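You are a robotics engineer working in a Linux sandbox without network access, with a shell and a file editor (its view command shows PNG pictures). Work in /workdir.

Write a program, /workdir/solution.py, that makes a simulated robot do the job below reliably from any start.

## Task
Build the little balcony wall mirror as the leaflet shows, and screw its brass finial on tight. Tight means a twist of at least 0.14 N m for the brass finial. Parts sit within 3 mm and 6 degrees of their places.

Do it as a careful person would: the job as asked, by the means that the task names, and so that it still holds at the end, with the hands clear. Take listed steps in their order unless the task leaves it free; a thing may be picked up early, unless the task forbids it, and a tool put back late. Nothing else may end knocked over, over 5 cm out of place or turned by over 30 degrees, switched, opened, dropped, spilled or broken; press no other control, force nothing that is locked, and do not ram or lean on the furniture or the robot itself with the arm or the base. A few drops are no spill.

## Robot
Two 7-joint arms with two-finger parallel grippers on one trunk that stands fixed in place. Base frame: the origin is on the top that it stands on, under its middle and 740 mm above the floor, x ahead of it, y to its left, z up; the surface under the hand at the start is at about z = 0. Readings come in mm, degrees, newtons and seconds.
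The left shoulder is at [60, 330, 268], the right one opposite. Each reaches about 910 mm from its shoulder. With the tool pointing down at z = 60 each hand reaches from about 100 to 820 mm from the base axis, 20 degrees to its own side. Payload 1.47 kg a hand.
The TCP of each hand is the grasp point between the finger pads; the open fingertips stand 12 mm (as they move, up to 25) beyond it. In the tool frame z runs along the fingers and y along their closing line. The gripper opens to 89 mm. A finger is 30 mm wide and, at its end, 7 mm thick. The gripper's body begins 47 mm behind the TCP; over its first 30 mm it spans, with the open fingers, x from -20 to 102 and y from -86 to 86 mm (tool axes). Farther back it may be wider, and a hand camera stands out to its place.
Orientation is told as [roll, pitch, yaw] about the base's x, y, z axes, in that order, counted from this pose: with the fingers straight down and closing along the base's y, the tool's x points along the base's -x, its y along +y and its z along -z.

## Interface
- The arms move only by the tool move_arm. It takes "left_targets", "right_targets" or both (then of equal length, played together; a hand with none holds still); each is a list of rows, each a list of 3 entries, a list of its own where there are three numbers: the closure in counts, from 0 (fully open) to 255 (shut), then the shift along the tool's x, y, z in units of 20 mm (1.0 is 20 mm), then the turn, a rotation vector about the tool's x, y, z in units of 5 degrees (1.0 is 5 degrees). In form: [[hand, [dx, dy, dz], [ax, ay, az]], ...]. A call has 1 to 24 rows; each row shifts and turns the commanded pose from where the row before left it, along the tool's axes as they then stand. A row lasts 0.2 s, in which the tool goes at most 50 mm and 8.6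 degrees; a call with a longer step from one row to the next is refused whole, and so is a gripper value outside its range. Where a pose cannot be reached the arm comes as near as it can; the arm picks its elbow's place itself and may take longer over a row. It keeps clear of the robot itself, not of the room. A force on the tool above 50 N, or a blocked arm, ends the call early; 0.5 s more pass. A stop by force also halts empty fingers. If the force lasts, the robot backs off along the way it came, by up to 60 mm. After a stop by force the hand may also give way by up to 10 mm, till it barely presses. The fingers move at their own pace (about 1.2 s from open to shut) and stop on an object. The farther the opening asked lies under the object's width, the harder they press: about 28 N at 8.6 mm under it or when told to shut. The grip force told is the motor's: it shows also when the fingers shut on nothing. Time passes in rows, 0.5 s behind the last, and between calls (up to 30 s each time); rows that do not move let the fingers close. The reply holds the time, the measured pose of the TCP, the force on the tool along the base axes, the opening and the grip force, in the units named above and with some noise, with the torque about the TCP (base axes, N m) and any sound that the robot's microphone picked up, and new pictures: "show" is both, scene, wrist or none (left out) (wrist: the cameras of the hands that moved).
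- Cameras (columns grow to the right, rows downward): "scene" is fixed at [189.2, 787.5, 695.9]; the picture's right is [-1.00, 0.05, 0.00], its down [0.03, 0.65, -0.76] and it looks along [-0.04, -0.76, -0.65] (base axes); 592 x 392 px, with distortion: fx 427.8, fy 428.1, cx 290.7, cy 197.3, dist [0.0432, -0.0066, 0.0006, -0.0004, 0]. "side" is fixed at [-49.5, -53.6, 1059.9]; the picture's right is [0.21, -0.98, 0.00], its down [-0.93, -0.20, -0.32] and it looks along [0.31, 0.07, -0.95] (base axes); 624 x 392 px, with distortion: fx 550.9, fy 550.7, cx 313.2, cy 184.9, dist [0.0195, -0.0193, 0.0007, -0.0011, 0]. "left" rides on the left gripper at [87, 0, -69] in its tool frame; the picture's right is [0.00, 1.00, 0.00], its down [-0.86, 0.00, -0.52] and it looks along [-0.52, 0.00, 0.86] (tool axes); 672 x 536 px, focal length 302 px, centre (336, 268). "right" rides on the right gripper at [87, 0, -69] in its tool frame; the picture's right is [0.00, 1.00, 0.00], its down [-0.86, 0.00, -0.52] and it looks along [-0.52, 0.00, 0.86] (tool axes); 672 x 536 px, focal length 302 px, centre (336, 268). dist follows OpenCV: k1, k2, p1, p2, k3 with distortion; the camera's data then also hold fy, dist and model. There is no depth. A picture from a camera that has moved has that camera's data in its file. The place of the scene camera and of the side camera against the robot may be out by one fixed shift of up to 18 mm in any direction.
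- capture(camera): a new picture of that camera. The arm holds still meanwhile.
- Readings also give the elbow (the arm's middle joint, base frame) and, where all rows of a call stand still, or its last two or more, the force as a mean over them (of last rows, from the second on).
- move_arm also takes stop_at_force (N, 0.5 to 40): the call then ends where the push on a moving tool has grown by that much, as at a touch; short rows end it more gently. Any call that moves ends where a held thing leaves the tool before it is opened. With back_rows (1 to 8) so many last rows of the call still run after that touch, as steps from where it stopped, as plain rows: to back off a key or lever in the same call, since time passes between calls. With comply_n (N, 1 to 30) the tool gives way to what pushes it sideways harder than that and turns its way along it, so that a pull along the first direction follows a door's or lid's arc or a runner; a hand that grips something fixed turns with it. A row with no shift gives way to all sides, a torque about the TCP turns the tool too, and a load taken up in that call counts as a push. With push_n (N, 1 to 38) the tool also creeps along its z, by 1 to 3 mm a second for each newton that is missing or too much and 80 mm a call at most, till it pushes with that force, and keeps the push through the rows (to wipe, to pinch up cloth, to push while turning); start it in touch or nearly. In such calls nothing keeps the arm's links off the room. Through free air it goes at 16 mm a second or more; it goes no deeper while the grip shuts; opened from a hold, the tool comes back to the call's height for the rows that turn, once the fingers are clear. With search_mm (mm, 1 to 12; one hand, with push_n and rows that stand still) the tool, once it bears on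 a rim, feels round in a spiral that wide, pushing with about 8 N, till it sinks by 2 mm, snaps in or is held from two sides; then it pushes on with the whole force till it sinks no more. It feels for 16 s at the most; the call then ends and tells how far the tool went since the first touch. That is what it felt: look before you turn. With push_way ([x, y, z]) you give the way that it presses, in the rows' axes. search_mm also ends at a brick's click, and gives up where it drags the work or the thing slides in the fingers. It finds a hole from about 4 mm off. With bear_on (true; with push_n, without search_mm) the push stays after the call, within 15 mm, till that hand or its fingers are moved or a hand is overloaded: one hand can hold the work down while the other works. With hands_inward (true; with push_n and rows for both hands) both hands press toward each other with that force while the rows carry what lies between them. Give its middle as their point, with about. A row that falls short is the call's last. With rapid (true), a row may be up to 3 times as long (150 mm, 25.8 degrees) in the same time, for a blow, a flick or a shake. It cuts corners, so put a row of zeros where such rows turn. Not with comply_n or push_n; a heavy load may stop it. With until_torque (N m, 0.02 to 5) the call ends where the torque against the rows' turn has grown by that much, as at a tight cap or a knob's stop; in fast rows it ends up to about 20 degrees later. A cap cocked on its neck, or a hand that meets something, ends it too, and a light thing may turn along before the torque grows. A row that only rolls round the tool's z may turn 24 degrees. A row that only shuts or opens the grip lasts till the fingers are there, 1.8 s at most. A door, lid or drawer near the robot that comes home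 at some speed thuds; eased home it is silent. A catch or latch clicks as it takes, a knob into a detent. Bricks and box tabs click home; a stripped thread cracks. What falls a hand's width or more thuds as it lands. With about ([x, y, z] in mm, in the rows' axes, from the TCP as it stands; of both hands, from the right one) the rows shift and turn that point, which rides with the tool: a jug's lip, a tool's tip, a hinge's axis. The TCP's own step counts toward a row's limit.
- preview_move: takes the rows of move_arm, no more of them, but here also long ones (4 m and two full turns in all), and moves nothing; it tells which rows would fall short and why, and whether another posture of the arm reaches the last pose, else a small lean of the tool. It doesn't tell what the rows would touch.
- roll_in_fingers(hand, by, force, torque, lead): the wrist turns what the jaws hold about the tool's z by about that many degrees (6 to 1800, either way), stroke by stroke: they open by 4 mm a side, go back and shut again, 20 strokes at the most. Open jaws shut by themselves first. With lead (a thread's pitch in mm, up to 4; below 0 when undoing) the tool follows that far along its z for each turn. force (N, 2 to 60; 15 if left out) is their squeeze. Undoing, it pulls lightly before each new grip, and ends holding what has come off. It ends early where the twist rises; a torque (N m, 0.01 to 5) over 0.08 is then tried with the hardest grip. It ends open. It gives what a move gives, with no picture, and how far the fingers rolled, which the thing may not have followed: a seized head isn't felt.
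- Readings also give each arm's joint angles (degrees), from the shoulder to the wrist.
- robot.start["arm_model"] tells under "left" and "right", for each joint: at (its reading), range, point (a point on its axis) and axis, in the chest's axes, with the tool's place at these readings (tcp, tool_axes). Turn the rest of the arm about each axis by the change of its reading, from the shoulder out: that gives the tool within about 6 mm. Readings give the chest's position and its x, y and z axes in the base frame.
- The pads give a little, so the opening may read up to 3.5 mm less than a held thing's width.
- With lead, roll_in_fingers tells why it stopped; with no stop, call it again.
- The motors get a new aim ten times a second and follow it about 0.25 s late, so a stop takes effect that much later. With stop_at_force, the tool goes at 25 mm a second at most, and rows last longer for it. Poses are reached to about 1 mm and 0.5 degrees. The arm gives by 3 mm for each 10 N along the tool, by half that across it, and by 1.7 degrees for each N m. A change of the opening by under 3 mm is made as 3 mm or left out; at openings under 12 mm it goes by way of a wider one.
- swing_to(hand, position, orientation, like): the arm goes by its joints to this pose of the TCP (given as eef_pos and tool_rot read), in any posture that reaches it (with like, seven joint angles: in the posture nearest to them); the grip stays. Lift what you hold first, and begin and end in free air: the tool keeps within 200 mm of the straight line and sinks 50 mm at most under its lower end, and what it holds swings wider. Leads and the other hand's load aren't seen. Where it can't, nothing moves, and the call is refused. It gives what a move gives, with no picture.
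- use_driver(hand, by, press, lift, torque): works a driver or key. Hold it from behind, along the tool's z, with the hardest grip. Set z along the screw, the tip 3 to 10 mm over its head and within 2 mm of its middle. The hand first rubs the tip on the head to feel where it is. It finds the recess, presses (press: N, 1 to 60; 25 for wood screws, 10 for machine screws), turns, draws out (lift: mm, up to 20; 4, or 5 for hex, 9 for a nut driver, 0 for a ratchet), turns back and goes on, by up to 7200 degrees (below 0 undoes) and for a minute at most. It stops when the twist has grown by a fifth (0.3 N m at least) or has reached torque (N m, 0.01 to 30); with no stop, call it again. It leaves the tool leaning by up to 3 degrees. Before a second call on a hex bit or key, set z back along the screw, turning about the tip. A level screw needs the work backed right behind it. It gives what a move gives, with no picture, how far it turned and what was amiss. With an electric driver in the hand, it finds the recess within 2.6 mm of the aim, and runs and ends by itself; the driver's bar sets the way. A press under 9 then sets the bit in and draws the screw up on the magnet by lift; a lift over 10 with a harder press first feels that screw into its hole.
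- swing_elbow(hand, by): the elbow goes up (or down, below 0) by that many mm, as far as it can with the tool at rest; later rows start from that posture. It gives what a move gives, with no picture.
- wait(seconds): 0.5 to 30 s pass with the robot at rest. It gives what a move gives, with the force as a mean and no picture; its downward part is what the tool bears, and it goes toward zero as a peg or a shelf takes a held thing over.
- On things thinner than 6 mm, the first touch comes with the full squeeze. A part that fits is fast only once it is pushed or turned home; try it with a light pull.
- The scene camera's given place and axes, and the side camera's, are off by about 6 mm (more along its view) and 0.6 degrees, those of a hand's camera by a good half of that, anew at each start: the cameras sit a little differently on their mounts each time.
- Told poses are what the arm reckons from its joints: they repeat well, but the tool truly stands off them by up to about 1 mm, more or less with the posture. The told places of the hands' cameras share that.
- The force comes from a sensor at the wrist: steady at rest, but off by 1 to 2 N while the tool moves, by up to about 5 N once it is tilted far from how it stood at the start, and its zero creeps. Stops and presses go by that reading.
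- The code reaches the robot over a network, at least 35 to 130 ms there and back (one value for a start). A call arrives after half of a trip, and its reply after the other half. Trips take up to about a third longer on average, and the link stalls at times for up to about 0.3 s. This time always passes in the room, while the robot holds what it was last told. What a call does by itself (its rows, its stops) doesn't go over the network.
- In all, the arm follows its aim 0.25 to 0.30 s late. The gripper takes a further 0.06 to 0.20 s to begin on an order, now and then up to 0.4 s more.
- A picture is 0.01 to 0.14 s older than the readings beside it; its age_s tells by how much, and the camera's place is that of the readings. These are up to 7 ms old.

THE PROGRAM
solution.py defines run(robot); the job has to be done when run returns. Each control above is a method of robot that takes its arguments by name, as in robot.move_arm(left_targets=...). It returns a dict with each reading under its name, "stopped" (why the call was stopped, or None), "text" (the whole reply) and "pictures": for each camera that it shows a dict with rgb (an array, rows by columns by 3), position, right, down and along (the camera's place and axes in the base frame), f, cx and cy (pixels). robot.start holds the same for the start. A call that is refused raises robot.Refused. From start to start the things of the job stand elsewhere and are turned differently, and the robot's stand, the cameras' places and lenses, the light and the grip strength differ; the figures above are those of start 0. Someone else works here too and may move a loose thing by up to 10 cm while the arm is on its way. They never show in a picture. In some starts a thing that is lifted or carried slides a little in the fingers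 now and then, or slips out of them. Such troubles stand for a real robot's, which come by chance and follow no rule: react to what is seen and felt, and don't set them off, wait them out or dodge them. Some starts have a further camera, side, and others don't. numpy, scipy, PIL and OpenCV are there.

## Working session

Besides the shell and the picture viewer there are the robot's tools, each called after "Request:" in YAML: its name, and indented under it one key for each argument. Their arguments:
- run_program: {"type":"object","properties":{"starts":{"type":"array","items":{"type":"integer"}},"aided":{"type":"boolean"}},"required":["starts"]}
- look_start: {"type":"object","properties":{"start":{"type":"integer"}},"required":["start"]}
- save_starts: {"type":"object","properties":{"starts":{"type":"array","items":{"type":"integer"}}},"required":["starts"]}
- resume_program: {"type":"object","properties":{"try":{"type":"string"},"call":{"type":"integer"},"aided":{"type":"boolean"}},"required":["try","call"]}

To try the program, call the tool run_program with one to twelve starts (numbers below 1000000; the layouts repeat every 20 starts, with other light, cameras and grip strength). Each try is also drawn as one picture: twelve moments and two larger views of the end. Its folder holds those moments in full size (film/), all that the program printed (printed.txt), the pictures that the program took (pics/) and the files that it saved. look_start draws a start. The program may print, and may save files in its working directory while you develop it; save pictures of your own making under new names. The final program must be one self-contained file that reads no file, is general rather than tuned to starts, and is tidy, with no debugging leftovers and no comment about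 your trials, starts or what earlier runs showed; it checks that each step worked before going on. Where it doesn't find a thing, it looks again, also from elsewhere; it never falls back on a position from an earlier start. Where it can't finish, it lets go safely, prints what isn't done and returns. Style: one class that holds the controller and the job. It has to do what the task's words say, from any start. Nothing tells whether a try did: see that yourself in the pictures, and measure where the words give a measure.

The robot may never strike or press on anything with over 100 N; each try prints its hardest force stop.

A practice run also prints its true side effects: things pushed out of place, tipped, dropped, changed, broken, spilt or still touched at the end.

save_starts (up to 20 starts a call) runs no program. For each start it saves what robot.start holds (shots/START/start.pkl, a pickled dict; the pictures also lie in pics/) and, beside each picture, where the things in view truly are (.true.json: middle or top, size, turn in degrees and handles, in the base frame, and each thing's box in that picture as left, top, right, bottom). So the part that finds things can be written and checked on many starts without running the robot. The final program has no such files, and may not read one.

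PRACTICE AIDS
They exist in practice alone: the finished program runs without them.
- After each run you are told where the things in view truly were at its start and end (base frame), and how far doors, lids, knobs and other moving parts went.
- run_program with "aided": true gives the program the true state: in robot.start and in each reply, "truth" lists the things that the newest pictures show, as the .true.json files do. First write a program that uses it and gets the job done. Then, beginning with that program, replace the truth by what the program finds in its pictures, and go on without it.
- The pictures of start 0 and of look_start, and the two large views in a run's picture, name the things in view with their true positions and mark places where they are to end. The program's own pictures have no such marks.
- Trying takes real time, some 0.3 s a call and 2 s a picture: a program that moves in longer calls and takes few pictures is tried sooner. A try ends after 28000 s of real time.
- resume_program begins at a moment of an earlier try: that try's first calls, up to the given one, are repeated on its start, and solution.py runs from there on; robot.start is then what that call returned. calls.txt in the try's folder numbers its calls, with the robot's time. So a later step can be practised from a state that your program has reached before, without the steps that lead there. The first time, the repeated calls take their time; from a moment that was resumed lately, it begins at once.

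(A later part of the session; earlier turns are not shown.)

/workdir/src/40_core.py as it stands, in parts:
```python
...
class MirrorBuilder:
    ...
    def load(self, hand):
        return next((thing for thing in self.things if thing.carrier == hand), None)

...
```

Request:
run_program:
  starts: [1,2,3,4,5,6,8,9,10,11,12,16]
  aided: true

```text
start 1: the program ran to its end; ended at 1484 s after 996 calls; force stops 0; side effects: none; picture: runs/029_start1/film.png
truly, at the start (base frame, mm): mirror wall sill middle [255.0, 125.0, 88.0], turned 40.0 degrees; short railing middle [311.0, 471.0, 24.0], turned -90.0 degrees; short railing middle [312.0, 375.0, 24.0], turned -90.0 degrees; long railing middle [371.0, 423.0, 24.0], turned -90.0 degrees; turned pillar middle [258.0, 463.0, 66.0], turned -90.0 degrees; turned pillar middle [258.0, 383.0, 66.0], turned -90.0 degrees; red canopy middle [349.0, -150.0, 16.0], turned -90.0 degrees; white dome middle [242.0, -87.0, 19.0], turned 47.0 degrees; brass finial middle [122.0, -172.0, 10.0], turned 62.0 degrees; balcony mirror leaflet middle [536.0, -101.0, 133.0], turned -87.0 degrees; railing tray middle [316.0, 423.0, 8.0], turned -90.0 degrees; canopy tray middle [310.0, -150.0, 7.0], turned -90.0 degrees
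truly, at the end (base frame, mm): mirror wall sill middle [244.0, 113.0, 88.0], turned 23.0 degrees; short railing middle [307.0, 133.0, 30.0], turned 113.0 degrees; short railing middle [185.0, 82.0, 30.0], turned 113.0 degrees; long railing middle [255.0, 86.0, 30.0], turned -157.0 degrees; turned pillar middle [287.0, 114.0, 68.0], turned 19.0 degrees; turned pillar middle [199.0, 96.0, 68.0], turned -31.0 degrees; red canopy middle [239.0, 116.0, 130.0], turned 0.0 degrees; white dome middle [239.0, 123.0, 154.0], turned 174.0 degrees; brass finial middle [239.0, 123.0, 184.0], turned 170.0 degrees
Setback: the short railing does not go into its slot.
Setback: the left hand was stopped on its way: stopped in row 3 (left hand): the held thing left the tool; the commanded pose is now the measured one.
Setback: the finial is not where it seems to be.
Setback: the finial is not where it seems to be.
Setback: the finial is not where it seems to be.
Setback: the left hand was stopped on its way: stopped in row 2 (left hand): the held thing left the tool; the commanded pose is now the measured one.
The mirror is built and its finial is tight.

start 2: the program ran to its end; ended at 693 s after 465 calls; force stops 0; side effects: none; picture: runs/029_start2/film.png
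truly, at the start (base frame, mm): mirror wall sill middle [255.0, 89.0, 88.0], turned 79.0 degrees; short railing middle [250.0, 412.0, 24.0], turned -101.0 degrees; short railing middle [232.0, 318.0, 24.0], turned -101.0 degrees; long railing middle [300.0, 353.0, 24.0], turned -101.0 degrees; turned pillar middle [197.0, 414.0, 66.0], turned -101.0 degrees; turned pillar middle [182.0, 335.0, 66.0], turned -101.0 degrees; red canopy middle [304.0, -222.0, 16.0], turned -91.0 degrees; white dome middle [39.0, -208.0, 14.0], turned 51.0 degrees; brass finial middle [122.0, -160.0, 10.0], turned -119.0 degrees; balcony mirror leaflet middle [493.0, -254.0, 133.0], turned -94.0 degrees
truly, at the end (base frame, mm): mirror wall sill middle [257.0, 87.0, 88.0], turned 50.0 degrees; short railing middle [218.0, 33.0, 30.0], turned 140.0 degrees; short railing middle [303.0, 134.0, 30.0], turned 140.0 degrees; long railing middle [279.0, 68.0, 30.0], turned 50.0 degrees; turned pillar middle [233.0, 47.0, 68.0], turned 44.0 degrees; turned pillar middle [292.0, 118.0, 68.0], turned -148.0 degrees; red canopy middle [253.0, 89.0, 129.0], turned 51.0 degrees; white dome middle [248.0, 94.0, 154.0], turned -67.0 degrees; brass finial middle [249.0, 94.0, 183.0], turned -50.0 degrees
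Setback: the right hand cannot come down to the dome.
The mirror is built and its finial is tight.

start 3: the program ran to its end; ended at 12 s after 4 calls; force stops 0; side effects: none; picture: runs/029_start3/film.png
truly, at the start (base frame, mm): mirror wall sill middle [288.0, -112.0, 88.0], turned -9.0 degrees; short railing middle [297.0, 276.0, 24.0], turned -100.0 degrees; short railing middle [281.0, 181.0, 24.0], turned -100.0 degrees; long railing middle [348.0, 218.0, 24.0], turned -100.0 degrees; turned pillar middle [244.0, 277.0, 66.0], turned -100.0 degrees; turned pillar middle [230.0, 198.0, 66.0], turned -100.0 degrees; red canopy middle [349.0, -350.0, 16.0], turned -90.0 degrees; white dome middle [175.0, -386.0, 14.0], turned -127.0 degrees; brass finial middle [256.0, -361.0, 15.0], turned 31.0 degrees; railing tray middle [294.0, 227.0, 8.0], turned -100.0 degrees; canopy tray middle [310.0, -350.0, 7.0], turned -90.0 degrees
truly, at the end (base frame, mm): mirror wall sill middle [288.0, -112.0, 88.0], turned -9.0 degrees; short railing middle [297.0, 276.0, 24.0], turned -100.0 degrees; short railing middle [281.0, 181.0, 24.0], turned -100.0 degrees; long railing middle [348.0, 218.0, 24.0], turned -100.0 degrees; turned pillar middle [244.0, 277.0, 66.0], turned -100.0 degrees; turned pillar middle [230.0, 198.0, 66.0], turned -100.0 degrees; red canopy middle [349.0, -350.0, 16.0], turned -90.0 degrees; white dome middle [175.0, -386.0, 14.0], turned -127.0 degrees; brass finial middle [256.0, -361.0, 15.0], turned 31.0 degrees; canopy tray middle [310.0, -350.0, 7.0], turned -90.0 degrees
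Setback: the right hand finds no free way.
Setback: the right hand finds no free way.
Setback: the right hand finds no free way.
Setback: the right hand finds no free way.
Setback: the right hand finds no free way.
Setback: the right hand finds no free way.
Not done: short railing, short railing, long railing, pillar, pillar, canopy, dome, finial

start 4: the program ran to its end; ended at 663 s after 403 calls; force stops 0; side effects: none; picture: runs/029_start4/film.png
truly, at the start (base frame, mm): mirror wall sill middle [235.0, 5.0, 88.0], turned -115.0 degrees; short railing middle [310.0, 324.0, 24.0], turned -91.0 degrees; short railing middle [308.0, 228.0, 24.0], turned -91.0 degrees; long railing middle [369.0, 275.0, 24.0], turned -91.0 degrees; turned pillar middle [256.0, 317.0, 66.0], turned -91.0 degrees; turned pillar middle [255.0, 237.0, 66.0], turned -91.0 degrees; red canopy middle [298.0, -227.0, 16.0], turned 7.0 degrees; white dome middle [140.0, -251.0, 14.0], turned -164.0 degrees; brass finial middle [248.0, -305.0, 21.0], turned -90.0 degrees; railing tray middle [314.0, 276.0, 8.0], turned -91.0 degrees; balcony mirror leaflet middle [590.0, -204.0, 133.0], turned -98.0 degrees; canopy tray middle [310.0, -250.0, 7.0], turned -90.0 degrees
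truly, at the end (base frame, mm): mirror wall sill middle [235.0, 6.0, 88.0], turned -116.0 degrees; short railing middle [202.0, -52.0, 30.0], turned -25.0 degrees; short railing middle [259.0, 67.0, 30.0], turned -25.0 degrees; long railing middle [209.0, 18.0, 30.0], turned -116.0 degrees; turned pillar middle [248.0, 50.0, 68.0], turned -46.0 degrees; turned pillar middle [209.0, -33.0, 68.0], turned -57.0 degrees; red canopy middle [239.0, 4.0, 129.0], turned -116.0 degrees; white dome middle [245.0, 1.0, 154.0], turned -68.0 degrees; brass finial middle [245.0, 1.0, 183.0], turned -49.0 degrees
Setback: the short railing does not go into its slot.
The mirror is built and its finial is tight.

start 5: the program ran to its end; ended at 677 s after 419 calls; force stops 0; side effects: none; picture: runs/029_start5/film.png
truly, at the start (base frame, mm): mirror wall sill middle [267.0, 106.0, 88.0], turned -175.0 degrees; short railing middle [270.0, 367.0, 24.0], turned -85.0 degrees; short railing middle [278.0, 271.0, 24.0], turned -85.0 degrees; long railing middle [334.0, 324.0, 24.0], turned -85.0 degrees; turned pillar middle [218.0, 355.0, 66.0], turned -85.0 degrees; turned pillar middle [224.0, 275.0, 66.0], turned -85.0 degrees; red canopy middle [349.0, -250.0, 16.0], turned -90.0 degrees; white dome middle [117.0, -194.0, 14.0], turned -102.0 degrees; brass finial middle [248.0, -305.0, 21.0], turned -90.0 degrees; railing tray middle [279.0, 320.0, 8.0], turned -85.0 degrees; balcony mirror leaflet middle [592.0, -225.0, 133.0], turned -96.0 degrees; canopy tray middle [310.0, -250.0, 7.0], turned -90.0 degrees
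truly, at the end (base frame, mm): mirror wall sill middle [268.0, 106.0, 88.0], turned -176.0 degrees; short railing middle [333.0, 116.0, 30.0], turned -86.0 degrees; short railing middle [202.0, 106.0, 30.0], turned -86.0 degrees; long railing middle [266.0, 135.0, 30.0], turned 5.0 degrees; turned pillar middle [221.0, 109.0, 68.0], turned 21.0 degrees; turned pillar middle [313.0, 117.0, 68.0], turned -48.0 degrees; red canopy middle [268.0, 102.0, 129.0], turned -175.0 degrees; white dome middle [269.0, 95.0, 154.0], turned -14.0 degrees; brass finial middle [269.0, 95.0, 183.0], turned -72.0 degrees
Setback: the short railing does not go into its slot.
Setback: the left hand cannot come down to the seat of the short railing.
Setback: the left hand finds no way to the seat of the short railing.
The mirror is built and its finial is tight.

start 6: the program ran to its end; ended at 679 s after 407 calls; force stops 0; side effects: none; picture: runs/029_start6/film.png
truly, at the start (base frame, mm): mirror wall sill middle [233.0, 60.0, 88.0], turned -156.0 degrees; short railing middle [264.0, 485.0, 24.0], turned -90.0 degrees; short railing middle [264.0, 389.0, 24.0], turned -90.0 degrees; long railing middle [324.0, 436.0, 24.0], turned -90.0 degrees; turned pillar middle [211.0, 477.0, 66.0], turned -90.0 degrees; turned pillar middle [211.0, 397.0, 66.0], turned -90.0 degrees; red canopy middle [299.0, -150.0, 16.0], turned -90.0 degrees; white dome middle [204.0, -105.0, 19.0], turned -90.0 degrees; brass finial middle [116.0, -88.0, 10.0], turned -7.0 degrees; balcony mirror leaflet middle [519.0, -133.0, 133.0], turned -89.0 degrees; railing tray middle [269.0, 437.0, 8.0], turned -90.0 degrees; canopy tray middle [260.0, -150.0, 7.0], turned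 -90.0 degrees
truly, at the end (base frame, mm): mirror wall sill middle [233.0, 62.0, 88.0], turned -161.0 degrees; short railing middle [169.0, 45.0, 30.0], turned -71.0 degrees; short railing middle [294.0, 87.0, 30.0], turned -72.0 degrees; long railing middle [224.0, 89.0, 30.0], turned -161.0 degrees; turned pillar middle [187.0, 54.0, 68.0], turned -171.0 degrees; turned pillar middle [274.0, 83.0, 68.0], turned -49.0 degrees; red canopy middle [235.0, 58.0, 129.0], turned -162.0 degrees; white dome middle [236.0, 51.0, 154.0], turned 40.0 degrees; brass finial middle [237.0, 51.0, 183.0], turned -21.0 degrees
The mirror is built and its finial is tight.

start 8: the program ran to its end; ended at 512 s after 342 calls; force stops 0; side effects: none; picture: runs/029_start8/film.png
truly, at the start (base frame, mm): mirror wall sill middle [209.0, 34.0, 88.0], turned -103.0 degrees; short railing middle [216.0, 325.0, 24.0], turned -90.0 degrees; short railing middle [216.0, 229.0, 24.0], turned -90.0 degrees; long railing middle [276.0, 277.0, 24.0], turned -90.0 degrees; turned pillar middle [163.0, 317.0, 66.0], turned -90.0 degrees; turned pillar middle [163.0, 237.0, 66.0], turned -90.0 degrees; red canopy middle [299.0, -250.0, 16.0], turned -90.0 degrees; white dome middle [204.0, -205.0, 19.0], turned -90.0 degrees; brass finial middle [67.0, -214.0, 10.0], turned -168.0 degrees; balcony mirror leaflet middle [534.0, -229.0, 133.0], turned -80.0 degrees; canopy tray middle [260.0, -250.0, 7.0], turned -90.0 degrees; railing tray middle [221.0, 277.0, 8.0], turned -90.0 degrees
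truly, at the end (base frame, mm): mirror wall sill middle [209.0, 35.0, 88.0], turned -102.0 degrees; short railing middle [399.0, 80.0, 19.0], turned 180.0 degrees; short railing middle [217.0, 100.0, 30.0], turned -12.0 degrees; long railing middle [276.0, 277.0, 24.0], turned -90.0 degrees; turned pillar middle [163.0, 317.0, 66.0], turned -90.0 degrees; turned pillar middle [163.0, 237.0, 66.0], turned -90.0 degrees; red canopy middle [299.0, -250.0, 16.0], turned -90.0 degrees; white dome middle [204.0, -205.0, 19.0], turned -90.0 degrees; brass finial middle [67.0, -214.0, 10.0], turned -168.0 degrees
Setback: the left hand cannot come down to the short railing.
Setback: the short railing has slipped.
Setback: the short railing has slipped.
Setback: the short railing has slipped.
Setback: the short railing has slipped.
Setback: the short railing has slipped.
Setback: the short railing has slipped.
Setback: the short railing has slipped.
Not done: short railing, long railing, pillar, pillar, canopy, dome, finial

start 9: the program ran to its end; ended at 786 s after 479 calls; force stops 0; side effects: none; picture: runs/029_start9/film.png
truly, at the start (base frame, mm): mirror wall sill middle [258.0, 0.0, 88.0], turned 12.0 degrees; short railing middle [288.0, 469.0, 24.0], turned -80.0 degrees; short railing middle [304.0, 374.0, 24.0], turned -80.0 degrees; long railing middle [355.0, 431.0, 24.0], turned -80.0 degrees; turned pillar middle [237.0, 452.0, 66.0], turned -80.0 degrees; turned pillar middle [250.0, 373.0, 66.0], turned -80.0 degrees; red canopy middle [339.0, -192.0, 16.0], turned -90.0 degrees; white dome middle [228.0, -119.0, 19.0], turned 12.0 degrees; brass finial middle [154.0, -189.0, 10.0], turned 140.0 degrees; balcony mirror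 leaflet middle [570.0, -166.0, 133.0], turned -102.0 degrees; railing tray middle [301.0, 422.0, 8.0], turned -80.0 degrees; canopy tray middle [300.0, -192.0, 7.0], turned -90.0 degrees
truly, at the end (base frame, mm): mirror wall sill middle [259.0, -2.0, 88.0], turned 12.0 degrees; short railing middle [324.0, 6.0, 30.0], turned 102.0 degrees; short railing middle [195.0, -21.0, 30.0], turned 102.0 degrees; long railing middle [265.0, -31.0, 30.0], turned 12.0 degrees; turned pillar middle [215.0, -18.0, 68.0], turned -49.0 degrees; turned pillar middle [305.0, 0.0, 68.0], turned -170.0 degrees; red canopy middle [258.0, 2.0, 129.0], turned 11.0 degrees; white dome middle [257.0, 9.0, 154.0], turned 71.0 degrees; brass finial middle [256.0, 8.0, 183.0], turned 139.0 degrees
Setback: the short railing does not go into its slot.
Setback: the short railing does not go into its slot.
The mirror is built and its finial is tight.

start 10: the program ran to its end; ended at 651 s after 431 calls; force stops 0; side effects: none; picture: runs/029_start10/film.png
truly, at the start (base frame, mm): mirror wall sill middle [251.0, 0.0, 88.0], turned 121.0 degrees; short railing middle [282.0, 384.0, 24.0], turned -79.0 degrees; short railing middle [300.0, 290.0, 24.0], turned -79.0 degrees; long railing middle [350.0, 348.0, 24.0], turned -79.0 degrees; turned pillar middle [231.0, 366.0, 66.0], turned -79.0 degrees; turned pillar middle [247.0, 287.0, 66.0], turned -79.0 degrees; red canopy middle [349.0, -250.0, 16.0], turned -90.0 degrees; white dome middle [254.0, -205.0, 19.0], turned -90.0 degrees; brass finial middle [171.0, -197.0, 10.0], turned -110.0 degrees; balcony mirror leaflet middle [563.0, -248.0, 133.0], turned -84.0 degrees; canopy tray middle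 [310.0, -250.0, 7.0], turned -90.0 degrees; railing tray middle [296.0, 338.0, 8.0], turned -79.0 degrees
truly, at the end (base frame, mm): mirror wall sill middle [257.0, -4.0, 88.0], turned 99.0 degrees; short railing middle [251.0, 61.0, 30.0], turned -171.0 degrees; short railing middle [272.0, -69.0, 30.0], turned -171.0 degrees; long railing middle [286.0, 0.0, 30.0], turned -81.0 degrees; turned pillar middle [257.0, 42.0, 68.0], turned -65.0 degrees; turned pillar middle [271.0, -49.0, 68.0], turned -129.0 degrees; red canopy middle [253.0, -5.0, 129.0], turned 98.0 degrees; white dome middle [246.0, -6.0, 154.0], turned -58.0 degrees; brass finial middle [246.0, -6.0, 183.0], turned -167.0 degrees
The mirror is built and its finial is tight.

start 11: the program ran to its end; ended at 658 s after 418 calls; force stops 0; side effects: none; picture: runs/029_start11/film.png
truly, at the start (base frame, mm): mirror wall sill middle [265.0, 66.0, 88.0], turned -162.0 degrees; short railing middle [287.0, 370.0, 24.0], turned -102.0 degrees; short railing middle [266.0, 277.0, 24.0], turned -102.0 degrees; long railing middle [335.0, 311.0, 24.0], turned -102.0 degrees; turned pillar middle [233.0, 374.0, 66.0], turned -102.0 degrees; turned pillar middle [216.0, 296.0, 66.0], turned -102.0 degrees; red canopy middle [350.0, -204.0, 16.0], turned -90.0 degrees; white dome middle [160.0, -156.0, 14.0], turned 112.0 degrees; brass finial middle [91.0, -161.0, 10.0], turned 42.0 degrees; balcony mirror leaflet middle [572.0, -155.0, 133.0], turned -88.0 degrees; railing tray middle [282.0, 323.0, 8.0], turned -102.0 degrees; canopy tray middle [311.0, -204.0, 7.0], turned -90.0 degrees
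truly, at the end (base frame, mm): mirror wall sill middle [267.0, 71.0, 88.0], turned -166.0 degrees; short railing middle [330.0, 92.0, 30.0], turned -76.0 degrees; short railing middle [202.0, 60.0, 30.0], turned -76.0 degrees; long railing middle [260.0, 99.0, 30.0], turned -166.0 degrees; turned pillar middle [221.0, 66.0, 68.0], turned 13.0 degrees; turned pillar middle [310.0, 89.0, 68.0], turned -8.0 degrees; red canopy middle [268.0, 67.0, 129.0], turned -166.0 degrees; white dome middle [270.0, 60.0, 154.0], turned 161.0 degrees; brass finial middle [270.0, 60.0, 183.0], turned -164.0 degrees
The mirror is built and its finial is tight.

start 12: the program ran to its end; ended at 380 s after 287 calls; force stops 0; side effects: jh canopy is still touched; picture: runs/029_start12/film.png
truly, at the start (base frame, mm): mirror wall sill middle [249.0, 175.0, 88.0], turned 37.0 degrees; short railing middle [261.0, 455.0, 24.0], turned -98.0 degrees; short railing middle [247.0, 361.0, 24.0], turned -98.0 degrees; long railing middle [313.0, 399.0, 24.0], turned -98.0 degrees; turned pillar middle [207.0, 455.0, 66.0], turned -98.0 degrees; turned pillar middle [195.0, 376.0, 66.0], turned -98.0 degrees; red canopy middle [283.0, -98.0, 16.0], turned 87.0 degrees; white dome middle [42.0, -166.0, 14.0], turned 2.0 degrees; brass finial middle [203.0, -95.0, 15.0], turned -132.0 degrees; balcony mirror leaflet middle [517.0, -166.0, 133.0], turned -100.0 degrees; canopy tray middle [266.0, -117.0, 7.0], turned -92.0 degrees
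truly, at the end (base frame, mm): mirror wall sill middle [252.0, 175.0, 88.0], turned 36.0 degrees; short railing middle [201.0, 132.0, 30.0], turned 126.0 degrees; short railing middle [308.0, 210.0, 30.0], turned 127.0 degrees; long railing middle [269.0, 152.0, 30.0], turned -144.0 degrees; turned pillar middle [218.0, 142.0, 68.0], turned 159.0 degrees; turned pillar middle [293.0, 196.0, 68.0], turned -66.0 degrees; red canopy middle [415.0, -560.0, 458.0], turned 91.0 degrees; white dome middle [42.0, -166.0, 14.0], turned 2.0 degrees; brass finial middle [197.0, -97.0, 13.0], turned -167.0 degrees
Setback: the right hand falls short.
Setback: the right hand finds no way to the seat of the canopy.
Setback: the right hand was stopped on its way: stopped in row 3 (right hand): the force on the tool changed by as much as was asked; the commanded pose now lies on the row's line, as far along as the tool got.
Setback: the right hand was stopped on its way: stopped in row 3 (right hand): the force on the tool changed by as much as was asked; the commanded pose now lies on the row's line, as far along as the tool got.
Setback: the right hand was stopped on its way: stopped in row 3 (right hand): the force on the tool changed by as much as was asked; the commanded pose now lies on the row's line, as far along as the tool got.
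Setback: the right hand was stopped on its way: stopped in row 3 (right hand): the force on the tool changed by as much as was asked; the commanded pose now lies on the row's line, as far along as the tool got.
Setback: the right hand was stopped on its way: stopped in row 3 (right hand): the force on the tool changed by as much as was asked; the commanded pose now lies on the row's line, as far along as the tool got.
Setback: the right hand was stopped on its way: stopped in row 3 (right hand): the force on the tool changed by as much as was asked; the commanded pose now lies on the row's line, as far along as the tool got.
Setback: the right hand was stopped on its way: stopped in row 3 (right hand): the force on the tool changed by as much as was asked; the commanded pose now lies on the row's line, as far along as the tool got.
Setback: the right hand was stopped on its way: stopped in row 3 (right hand): the force on the tool changed by as much as was asked; the commanded pose now lies on the row's line, as far along as the tool got.
Setback: the right hand was stopped on its way: stopped in row 3 (right hand): the force on the tool changed by as much as was asked; the commanded pose now lies on the row's line, as far along as the tool got.
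Not done: canopy, dome, finial

start 16: the program ran to its end; ended at 1938 s after 1347 calls; force stops 0; side effects: none; picture: runs/029_start16/film.png
truly, at the start (base frame, mm): mirror wall sill middle [242.0, -163.0, 88.0], turned -52.0 degrees; short railing middle [286.0, 144.0, 24.0], turned -97.0 degrees; short railing middle [275.0, 48.0, 24.0], turned -97.0 degrees; long railing middle [340.0, 89.0, 24.0], turned -97.0 degrees; turned pillar middle [232.0, 142.0, 66.0], turned -97.0 degrees; turned pillar middle [223.0, 63.0, 66.0], turned -97.0 degrees; red canopy middle [344.0, -412.0, 16.0], turned -89.0 degrees; white dome middle [89.0, -458.0, 14.0], turned 5.0 degrees; brass finial middle [225.0, -402.0, 15.0], turned -74.0 degrees; balcony mirror leaflet middle [576.0, -456.0, 133.0], turned -99.0 degrees; canopy tray middle [305.0, -413.0, 7.0], turned -89.0 degrees; railing tray middle [285.0, 95.0, 8.0], turned -97.0 degrees
truly, at the end (base frame, mm): mirror wall sill middle [242.0, -164.0, 88.0], turned -51.0 degrees; short railing middle [279.0, -219.0, 30.0], turned 38.0 degrees; short railing middle [196.0, -116.0, 30.0], turned 38.0 degrees; long railing middle [219.0, -182.0, 30.0], turned 129.0 degrees; turned pillar middle [207.0, -132.0, 68.0], turned -90.0 degrees; turned pillar middle [265.0, -204.0, 68.0], turned -28.0 degrees; red canopy middle [245.0, -162.0, 129.0], turned -51.0 degrees; white dome middle [250.0, -157.0, 154.0], turned 171.0 degrees; brass finial middle [232.0, -404.0, 13.0], turned -15.0 degrees; balcony mirror leaflet middle [576.0, -456.0, 133.0], turned -99.0 degrees
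Setback: the finial is not where it seems to be.
Setback: the finial is not where it seems to be.
Setback: the finial is not where it seems to be.
Setback: the finial is not where it seems to be.
Setback: the finial is not where it seems to be.
Setback: the finial is not where it seems to be.
Setback: the finial is not where it seems to be.
Setback: the finial is not where it seems to be.
Not done: finial
```

```bash
cd /workdir; grep -n "STEP\|SETBACK\|TORQUE\|SEAT" runs/029_start1/log.txt | cut -c1-170; sed -n '/STEP 5/,/STEP 6/p' runs/029_start1/log.txt | cut -c1-200 | head -30
```

```text
16:==== STEP 0 short railing t64
29:#67 SEAT short railing True m0.99 s0.90 [0.0, -0.1, 0.0, -0.1, -0.1, -0.1, 0.2]
31:==== STEP 1 short railing t119
42:SETBACK #101 RuntimeError: the short railing does not go into its slot | add add insert wedge_in
43:==== STEP 1 short railing t155
52:#123 SEAT short railing True m0.90 s0.88 [0.4, -0.5, -1.0, 0.2, -0.1, 0.2, 0.5]
54:==== STEP 2 long railing t174
79:#195 SEAT long railing True m0.97 s0.85 [0.1, 0.1, -0.1, 0.0, -0.2, -0.1, 0.2]
81:==== STEP 3 pillar t249
92:#230 SEAT pillar True m0.67 s0.92 [-0.1, 0.4, 0.8, 1.0, 0.1, 0.0, 0.3]
94:==== STEP 4 pillar t288
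105:#265 SEAT pillar True m0.74 s0.93 [-0.2, 0.0, 1.1, 0.2, 0.5, 0.0, 0.1]
107:==== STEP 5 canopy t324
118:#300 SEAT canopy True m0.72 s0.88 [0.9, -1.0, 0.2, 1.6, 1.5, 0.1, 0.3]
120:==== STEP 6 dome t371
139:#361 SEAT dome True m0.77 s0.86 [-0.2, 0.2, -0.1, 0.3, 0.4, -0.0, -0.1]
141:==== STEP 7 finial t489
150:SETBACK #389 RuntimeError: the left hand was stopped on its way: stopped in row 3 (left hand): the held thing left the tool; the commanded pose is now the measured on
151:==== STEP 7 finial t528
192:SETBACK #546 RuntimeError: the finial is not where it seems to be | add add fetch
193:==== STEP 7 finial t752
231:SETBACK #645 RuntimeError: the finial is not where it seems to be | add add fetch
232:==== STEP 7 finial t880
268:SETBACK #737 RuntimeError: the finial is not where it seems to be | add add fetch
269:==== STEP 7 finial t1002
300:SETBACK #829 RuntimeError: the left hand was stopped on its way: stopped in row 2 (left hand): the held thing left the tool; the commanded pose is now the measured on
301:==== STEP 7 finial t1116
358:TORQUE 0.19
359:#993 SEAT finial True m0.69 s0.96 [0.5, 0.1, -0.3, -0.2, -0.8, 0.0, -0.3]
==== STEP 5 canopy t324
plan right seat canopy [ 354.7 -150.2    5.1] y-90.2 t0.4 0.3s 5 previews cost 1.2 tool [ 354.8 -150.5   39.5] hd -0 lean 0 local [ 0.   0.  34.4]
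#273 review right 1.3s: leal:0.94 rait:0.97 cant:0.64(e3,-0) sils:0.81 canc:0.87 domd:0.80 finf:0.95
#276 review right 0.2s: leal:0.94 rait:0.97 cant:0.97(e3,-0) sils:0.81 canc:1.00 domd:0.80 finf:0.95
#283 hold canopy m0.97 s0.91 [0.3, -0.34, -0.03, 0.02, -0.07, 0.15, -0.1] gap 54.0
#288 hold canopy m0.84 s0.91 [0.29, -0.4, -0.02, -0.0, -0.05, 0.2, -0.11] gap 54.0
#288 sill True 0.73 [-1.17, 0.7, -0.08, 0.24, 0.12, 0.08] z-0.29
#291 hold canopy m0.88 s0.91 [0.35, -0.4, -0.02, -0.01, -0.09, 0.16, -0.11] gap 54.0
#291 sill True 0.80 [0.62, 0.14, -0.21, 0.02, 0.16, -0.05] z-0.49
PRESS canopy short 5.2 at [249.6, 134.3, 152.6] F [-0.3, -0.7, 1.0] T [0.06, 0.0, 0.02] #295
#296 hold canopy m0.86 s0.91 [0.32, -0.4, 0.01, -0.0, -0.07, 0.17, -0.07] gap 54.0
#300 SEAT canopy True m0.72 s0.88 [0.9, -1.0, 0.2, 1.6, 1.5, 0.1, 0.3]
STASH 6 call 300
==== STEP 6 dome t371
```

View /workdir/runs/029_start1/film.png

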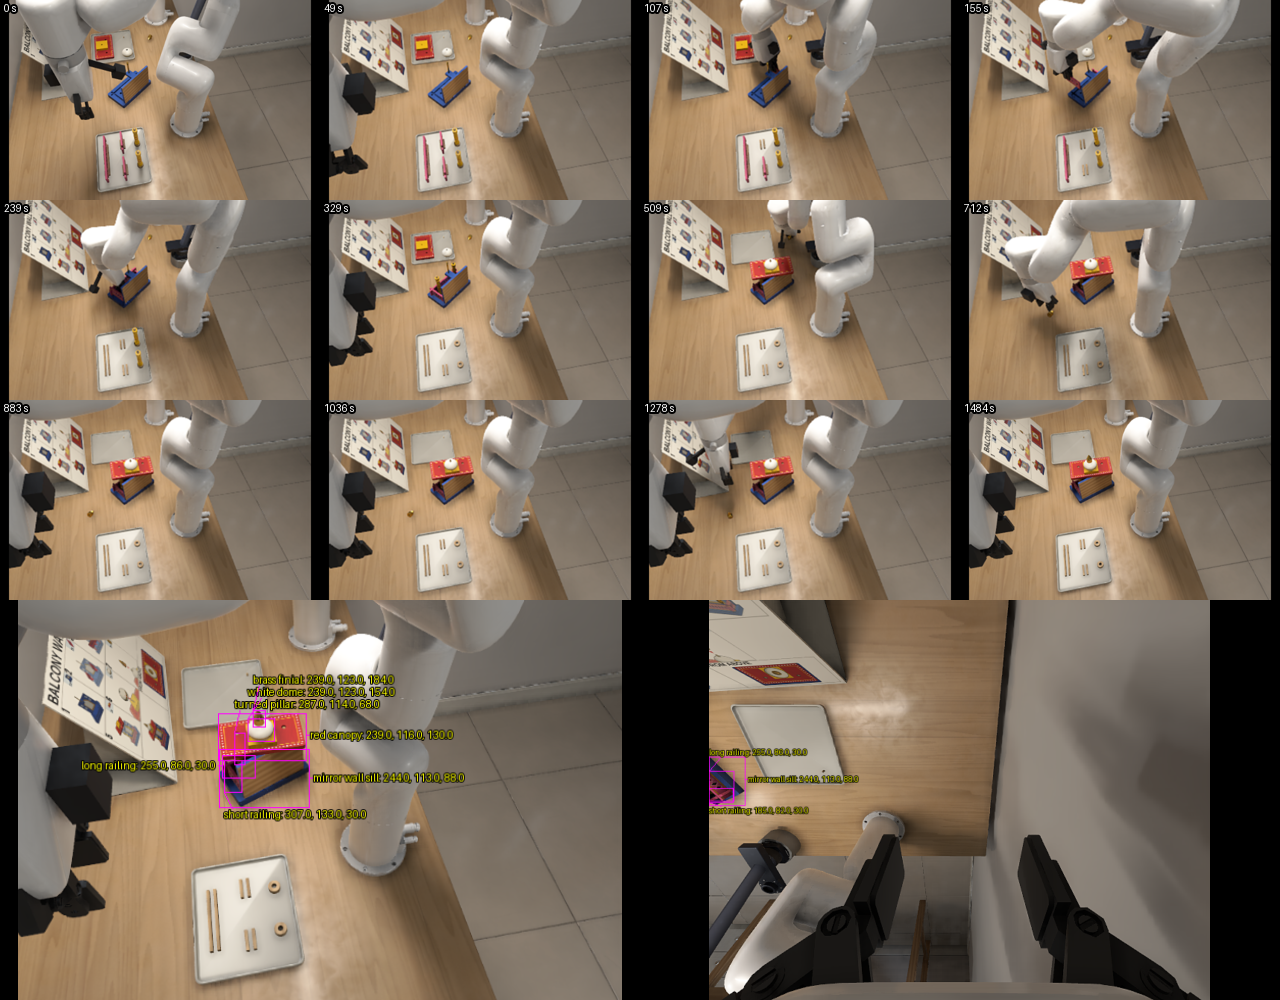

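```bash
cd /workdir; sed -n '325,360p' runs/029_start1/log.txt | cut -c1-230; for s in 2 10 11 6; do echo "== $s"; grep -A60 "PRESS finial" runs/029_start$s/log.txt | tail -n +2 | grep "roll_in\|ROLL 3\|TORQ" | sed 's/ROLL 3 Tz \([^ ]*\) gap \([^ ]*\).*/\1/; s/.*t\([0-9]*\) roll_in.*-> \(\[[^]]*\]\).*| \(.*\)| \(fingers.*\)/\2 \4;/' | tr '\n' ' '; echo; done
```

```text
#949 hold finial m0.79 s1.00 [-0.29, -0.72, 0.0, -0.07, -0.12, 0.0, -0.49] gap 20.1
#949 sill False 0.36 [-0.0, 0.0, 0.0, 0.0, -0.0, -0.0] z-0.75
#949 sill False 0.36 [-0.0, 0.0, 0.0, 0.0, -0.0, -0.0] z-0.75
#953 hold finial m0.81 s1.00 [-0.31, -0.7, -0.0, -0.12, -0.13, 0.0, -0.5] gap 20.1
#953 sill True 0.83 [-0.24, 0.0, -0.06, 0.03, 0.08, 0.0] z1.75
#956 hold finial m0.85 s1.00 [-0.31, -0.71, 0.0, -0.09, -0.18, 0.0, -0.49] gap 20.1
#956 sill True 0.77 [0.73, -0.31, -0.08, -0.24, -0.25, 0.03] z1.67
PRESS finial short 6.4 at [237.4, 119.4, 202.4] F [-0.3, 1.0, 0.8] T [-0.11, 0.01, -0.01] #960
PRESS finial short 3.8 at [237.3, 123.4, 199.7] F [-0.1, 0.9, 0.8] T [-0.13, -0.04, -0.03] #963
   #964 t1373 roll_in_fingers {'by': 900, 'lead': 1.0, 'torque': 0.05} -> [237.8 123.9 197.6] F [0.1 1.1 0.4] gap 30.8 | None | fingers rolled: 900.0 strokes: 6
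ROLL -181 Tz 0.0 gap 30.8 z 197.5 j7 46.2 grip 0.1
   #966 t1434 roll_in_fingers {'by': 900, 'lead': 1.0, 'torque': 0.05} -> [239.3 123.2 195.4] F [0.2 1.2 0.3] gap 29.6 | None | fingers rolled: 900.0 strokes: 6
ROLL -180 Tz -0.02 gap 29.6 z 195.0 j7 43.5 grip 0.0
   #968 t1455 roll_in_fingers {'by': 900, 'lead': 1.0, 'torque': 0.05} -> [239.2 122.7 195. ] F [0.3 1.4 0.2] gap 30.4 | the twist at the wrist rose to the torque asked for | fingers rolled: 123.0 strokes: 3
ROLL 3 Tz -0.03 gap 20.1 z 195.1 j7 -22.1 grip 24.9
ROLL 3 Tz -0.03 gap 19.8 z 194.9 j7 -24.8 grip 24.9
ROLL 3 Tz 0.02 gap 19.8 z 194.4 j7 -27.0 grip 25.2
ROLL 3 Tz 0.02 gap 19.8 z 194.4 j7 -30.0 grip 24.9
ROLL 3 Tz 0.05 gap 19.8 z 194.3 j7 -32.3 grip 24.7
ROLL 3 Tz 0.06 gap 19.8 z 194.2 j7 -34.9 grip 25.1
ROLL 3 Tz 0.06 gap 19.8 z 194.2 j7 -37.5 grip 24.8
ROLL 3 Tz 0.07 gap 19.8 z 194.2 j7 -40.4 grip 25.0
ROLL 3 Tz 0.06 gap 19.8 z 194.1 j7 -42.7 grip 25.7
ROLL 3 Tz 0.08 gap 19.8 z 194.0 j7 -45.4 grip 24.9
ROLL 3 Tz 0.09 gap 19.8 z 194.0 j7 -48.1 grip 24.5
ROLL 3 Tz 0.09 gap 19.8 z 194.0 j7 -50.6 grip 24.5
ROLL 3 Tz 0.11 gap 19.8 z 193.9 j7 -53.3 grip 24.8
ROLL 3 Tz 0.11 gap 19.8 z 193.9 j7 -56.0 grip 25.5
ROLL 3 Tz 0.14 gap 19.8 z 193.8 j7 -58.3 grip 24.5
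ROLL 3 Tz 0.13 gap 19.8 z 193.8 j7 -61.1 grip 24.9
ROLL 3 Tz 0.14 gap 19.8 z 193.7 j7 -63.7 grip 24.7
ROLL 3 Tz 0.15 gap 19.8 z 193.6 j7 -65.9 grip 24.4
ROLL 3 Tz 0.18 gap 20.1 z 193.5 j7 -68.6 grip 24.9
TORQUE 0.19
#993 SEAT finial True m0.69 s0.96 [0.5, 0.1, -0.3, -0.2, -0.8, 0.0, -0.3]
== 2
   #441 t584 roll_in_fingers {'by': 900, 'lead': 1.0, 'torque': 0.05} -> [248.5  92.8 197.1] F [-0.2 -0.3  0.4] gap 31.3 | None | head pan, tilt: [3.1, 68.1] fingers rolled: 900.0 strokes: 6    #443 t640 roll_in_fingers {'by': 900, 'lead': 1.0, 'torque': 0.05} -> [248.3  94.  194.7] F [-0.3 -0.2  0.5] gap 30.9 | None | head pan, tilt: [3.1, 68.1] fingers rolled: 900.0 strokes: 6    #445 t671 roll_in_fingers {'by': 900, 'lead': 1.0, 'torque': 0.05} -> [248.7  94.6 194.3] F [-0.2 -0.2  0.5] gap 30.9 | the twist at the wrist rose to the torque asked for | head pan, tilt: [3.1, 68.1] fingers rolled: 350.0 strokes: 4 0.06 0.03 0.03 -0.01 0.08 0.08 0.07 0.09 0.12 0.14 0.15 0.16 0.19 TORQUE 0.20 
== 10
[244.4  -7.9 196.2] fingers rolled: 900.0 strokes: 6; [244.1  -6.8 193.1] fingers rolled: 900.0 strokes: 6; [244.   -7.2 191.3] fingers rolled: 356.0 strokes: 4; -0.01 -0.01 0.05 0.05 0.07 0.07 0.07 0.07 0.1 0.11 0.12 0.13 0.18 TORQUE 0.19 
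== 11
[268.7  58.6 196.6] fingers rolled: 900.0 strokes: 6; [268.2  59.3 193.7] fingers rolled: 900.0 strokes: 6; [270.   60.1 193. ] fingers rolled: 336.0 strokes: 4; 0.02 0.03 0.02 0.06 0.07 0.06 0.07 0.1 0.11 0.12 0.14 0.2 TORQUE 0.20 
== 6
   #372 t551 roll_in_fingers {'by': 900, 'lead': 1.0, 'torque': 0.05} -> [237.1  52.2 197.1] F [-0.1 -0.2  0.2] gap 30.8 | None | head pan, tilt: [20.7, 65.8] fingers rolled: 900.0 strokes: 6    #374 t608 roll_in_fingers {'by': 900, 'lead': 1.0, 'torque': 0.05} -> [235.8  51.4 194.3] F [ 0.2  0.1 -0.2] gap 29.6 | None | head pan, tilt: [20.7, 65.8] fingers rolled: 900.0 strokes: 6    #376 t642 roll_in_fingers {'by': 900, 'lead': 1.0, 'torque': 0.05} -> [236.6  51.9 193.2] F [-0.2  0.3 -0.1] gap 30.0 | the twist at the wrist rose to the torque asked for | head pan, tilt: [20.7, 65.8] fingers rolled: 313.0 strokes: 5 0.05 0.06 0.06 0.07 0.11 0.07 0.06 0.04 -0.01 0.01 0.0 0.08 0.1 0.1 0.11 0.11 0.13 0.16 0.17 0.14 0.15 0.16 0.18 0.26 TORQUE 0.25 
```

```bash
cd /workdir; cat > dev/tr.py <<'E'
# tr.py run [names]: changes of the truth from picture to picture
import sys,pickle,numpy as np
V=pickle.load(open('/workdir/runs/%s/views.pkl'%sys.argv[1],'rb')); names=sys.argv[2].split(',') if len(sys.argv)>2 else ['sill']
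tol=float(sys.argv[3]) if len(sys.argv)>3 else 2
last={}; out=[]
for n,v in V.items():
    for x in v['truth'] or []:
        if any(k in x['name'] for k in names):
            k=x['name']; c=np.r_[x['centre'],x['yaw']]
            if k not in last or np.abs(c-last[k][1]).max()>tol:
                out.append('#%d(%s) %s %s'%(n,last[k][0] if k in last else '',k.split()[-1][:3],c.round().astype(int).tolist())); last[k]=[n,c]
            last[k][0]=n
print('; '.join(out))
E
for s in 1 2 10 6 11; do echo "== $s"; python3 dev/tr.py 029_start$s sill; grep "STASH" runs/029_start$s/log.txt | awk '{printf "%s:%s ",$2,$4}'; echo; done; python3 dev/tr.py 029_start1 "red canopy" | tr ';' '\n' | tail -4
```

```text
== 1
#3() sil [255, 125, 88, 40]; #357(346) sil [258, 125, 88, 40]; #373(361) sil [242, 114, 88, 33]; #993(956) sil [244, 113, 88, 23]
0:29 1:67 2:123 3:195 4:230 5:265 6:300 7:361 
== 2
#3() sil [255, 89, 88, 79]; #126(103) sil [258, 90, 88, 79]; #464(433) sil [257, 87, 88, 50]
0:33 1:77 2:130 3:171 4:206 5:239 6:274 7:345 
== 10
#3() sil [251, 0, 88, 121]; #427(396) sil [257, -4, 88, 99]
0:31 1:69 2:125 3:162 4:195 5:227 6:261 7:295 
== 6
#4() sil [233, 60, 88, -156]; #406(364) sil [233, 62, 88, -161]
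0:35 1:76 2:114 3:153 4:186 5:220 6:255 7:295 
== 11
#3() sil [265, 66, 88, -162]; #290(279) sil [264, 69, 88, -162]; #417(387) sil [267, 71, 88, -166]
0:33 1:71 2:112 3:149 4:182 5:216 6:250 7:294 
 #291(288) can [255, 128, 195, 40]
 #296(291) can [255, 128, 129, 41]
 #373(361) can [236, 116, 131, 2]
 #993(956) can [239, 116, 130, 0]
```

```bash
cd /workdir; sed -n '/STEP 6/,/STEP 7/p' runs/029_start1/log.txt | cut -c1-220; sed -n '141,152p' runs/029_start1/log.txt | cut -c1-220; sed -n '357,376p' runs/029_start1/calls.txt | tr '\n' ';'; cat dev/sv.py; ls runs/029_start1/film | tr '\n' ' '
```

```text
==== STEP 6 dome t371
plan right seat dome [241.8 -87.3   4.8] y7.0 t0.1 14.9s 4 previews cost 9.6 tool [241.9 -87.3  31.9] hd -173 lean -0 local [ 0.   0.  27.1]
plan left seat dome [241.8 -87.3   4.8] y7.0 t0.1 16.2s 5 previews cost 9.3 tool [241.9 -87.3  31.9] hd 7 lean 0 local [ 0.   0.  27.1]
#312 review left 1.2s: leal:0.94 rait:0.97 cant:0.96(e3,-0) sils:0.69 domd:0.80 finf:0.95
#315 review left 0.2s: leal:0.94 rait:0.97 cant:0.92(e4,-0) sils:0.69 domd:0.88 finf:0.95
   REFUSED swing_to it found no way there; nothing moved
plan right seat dome [242.7 -87.7   4. ] y7.0 t0.1 11.9s 7 previews cost 12.4 tool [247.9 -91.7  32.5] hd -38 lean -10 local [ 6.5  0.  28.5]
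plan left seat dome [242.7 -87.7   4. ] y7.0 t0.1 12.2s 4 previews cost 11.6 tool [247.9 -91.7  32.5] hd -38 lean -10 local [ 6.5  0.  28.5]
#329 review left 0.3s: leal:0.95 rait:0.97 cant:0.96 sils:0.69 domd:0.81 finf:0.72
#332 review left 0.1s: leal:0.95 rait:0.97 cant:0.96(e4,-0) sils:0.69 domd:0.82 finf:0.72
#339 hold dome m0.60 s1.00 [0.43, 0.08, 0.54, -0.08, 0.8, 0.02, -0.13] gap 50.5
#343 hold dome m0.62 s1.00 [0.43, -0.03, 0.49, -0.12, 0.42, 0.02, -0.13] gap 49.8
#343 sill True 0.81 [-0.45, 0.6, -0.71, 0.03, 0.23, 0.02] z-0.48
#346 hold dome m0.77 s1.00 [0.5, -0.01, 0.55, -0.08, 0.6, 0.02, -0.12] gap 49.8
#346 sill True 0.83 [0.16, -0.17, 0.12, -0.06, 0.03, 0.03] z-0.36
PRESS dome short 38.9 at [246.8, 138.5, 202.8] F [-0.8, 0.2, 0.5] T [0.0, -0.03, -0.01] #349
PRESS dome short 39.4 at [246.4, 137.2, 203.3] F [-0.3, 0.4, 0.1] T [-0.04, -0.03, 0.0] #352
PRESS dome short 4.8 at [246.7, 138.0, 168.7] F [-1.8, 1.4, 0.3] T [-0.01, -0.08, -0.01] #356
#357 hold dome m0.64 s1.00 [0.5, -0.03, 0.36, -0.09, 0.66, 0.02, -0.29] gap 49.8
#361 SEAT dome True m0.77 s0.86 [-0.2, 0.2, -0.1, 0.3, 0.4, -0.0, -0.1]
STASH 7 call 361
==== STEP 7 finial t489
==== STEP 7 finial t489
plan right seat finial [ 113.8 -186.4    9.5] y61.6 t90.0 0.2s 1 previews None
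plan left seat finial [ 113.8 -186.4    9.5] y61.6 t90.0 0.0s 0 previews None
plan right land finial [ 113.8 -186.4    9.5] y61.6 t90.0 3.0s 4 previews cost 25.4 tool [ 115.2 -183.9   32.8] hd -118 lean -15 local [23.3  0.   2.9]
plan left land finial [ 113.8 -186.4    9.5] y61.6 t90.0 2.0s 4 previews cost 25.4 tool [ 118.1 -178.4   33.1] hd -118 lean -30 local [23.6  0.   9.1]
#373 review left 0.1s: leal:0.95 rait:0.97 cant:0.96(e4,-0) sils:0.84(e19,7) finf:0.79
#376 review left 0.1s: leal:0.95 rait:0.97 cant:0.96(e4,-0) sils:0.84(e19,7) finf:0.90(e3,0)
#383 hold finial m0.89 s1.00 [-0.05, -0.22, 1.53, 0.05, 6.54, 0.05, -0.1] gap 20.9
   #389 t522 move_arm {'stop_at_force': 6} -> [462.2 224.2  69.2] F [0.2 0.2 1. ] gap 0.0 | stopped in row 3 (left hand): the held thing left the tool; the commanded pose is now the measured one | 
SETBACK #389 RuntimeError: the left hand was stopped on its way: stopped in row 3 (left hand): the held thing left the tool; the commanded pose is now the measured one | add add fetch set_aside move
==== STEP 7 finial t528
plan left seat finial [476.  211.3   0.6] y3.0 t0.0 1.0s 4 previews cost 6.9 tool [476.  211.4  27.6] hd 63 lean 0 local [ 0.  0. 27.]
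357 485.4 s capture;358 486.7 s move_arm;359 488.1 s move_arm;360 489.4 s move_arm;361 489.5 s capture;362 492.3 s swing_to;363 495.4 s preview_move;364 495.5 s preview_move;365 495.6 s preview_move;366 495.7 s preview_move;367 497.8 s preview_move;368 497.9 s preview_move;369 498.0 s preview_move;370 498.1 s preview_move;371 499.6 s move_arm;372 503.2 s swing_to;373 503.4 s capture;374 503.6 s preview_move;375 505.0 s move_arm;376 505.1 s capture;# show views: run n1,n2,.. kinds [full]
exec(open('/workdir/dev/lib2.py').read())
ims=[]
args=sys.argv[1:]; full='full' in args; args=[a for a in args if a!='full']
size=(740,600)
if args[0][0]=='x': size=tuple(map(int,args[0][1:].split(','))); args=args[1:]
for run,ns,kinds in zip(args[::3],args[1::3],args[2::3]):
    ns=[int(x) for x in ns.split(',')]; V=runviews(run,ns)
    for n in ns:
        v=V[n]; b=builder(v,'after')
        th=[t for t in b.things if t.kind in kinds.split(',') or (t.carrier in SIDES and 'held' in kinds)]
        ims.append(show(b,v,th,size,'%s #%d'%(v.run,n),full=full))
sheet(ims,min(len(ims),1500//size[0]))
00_0s.png 01_49s.png 02_107s.png 03_155s.png 04_239s.png 05_329s.png 06_509s.png 07_712s.png 08_883s.png 09_1036s.png 10_1278s.png 11_1484s.png 
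```

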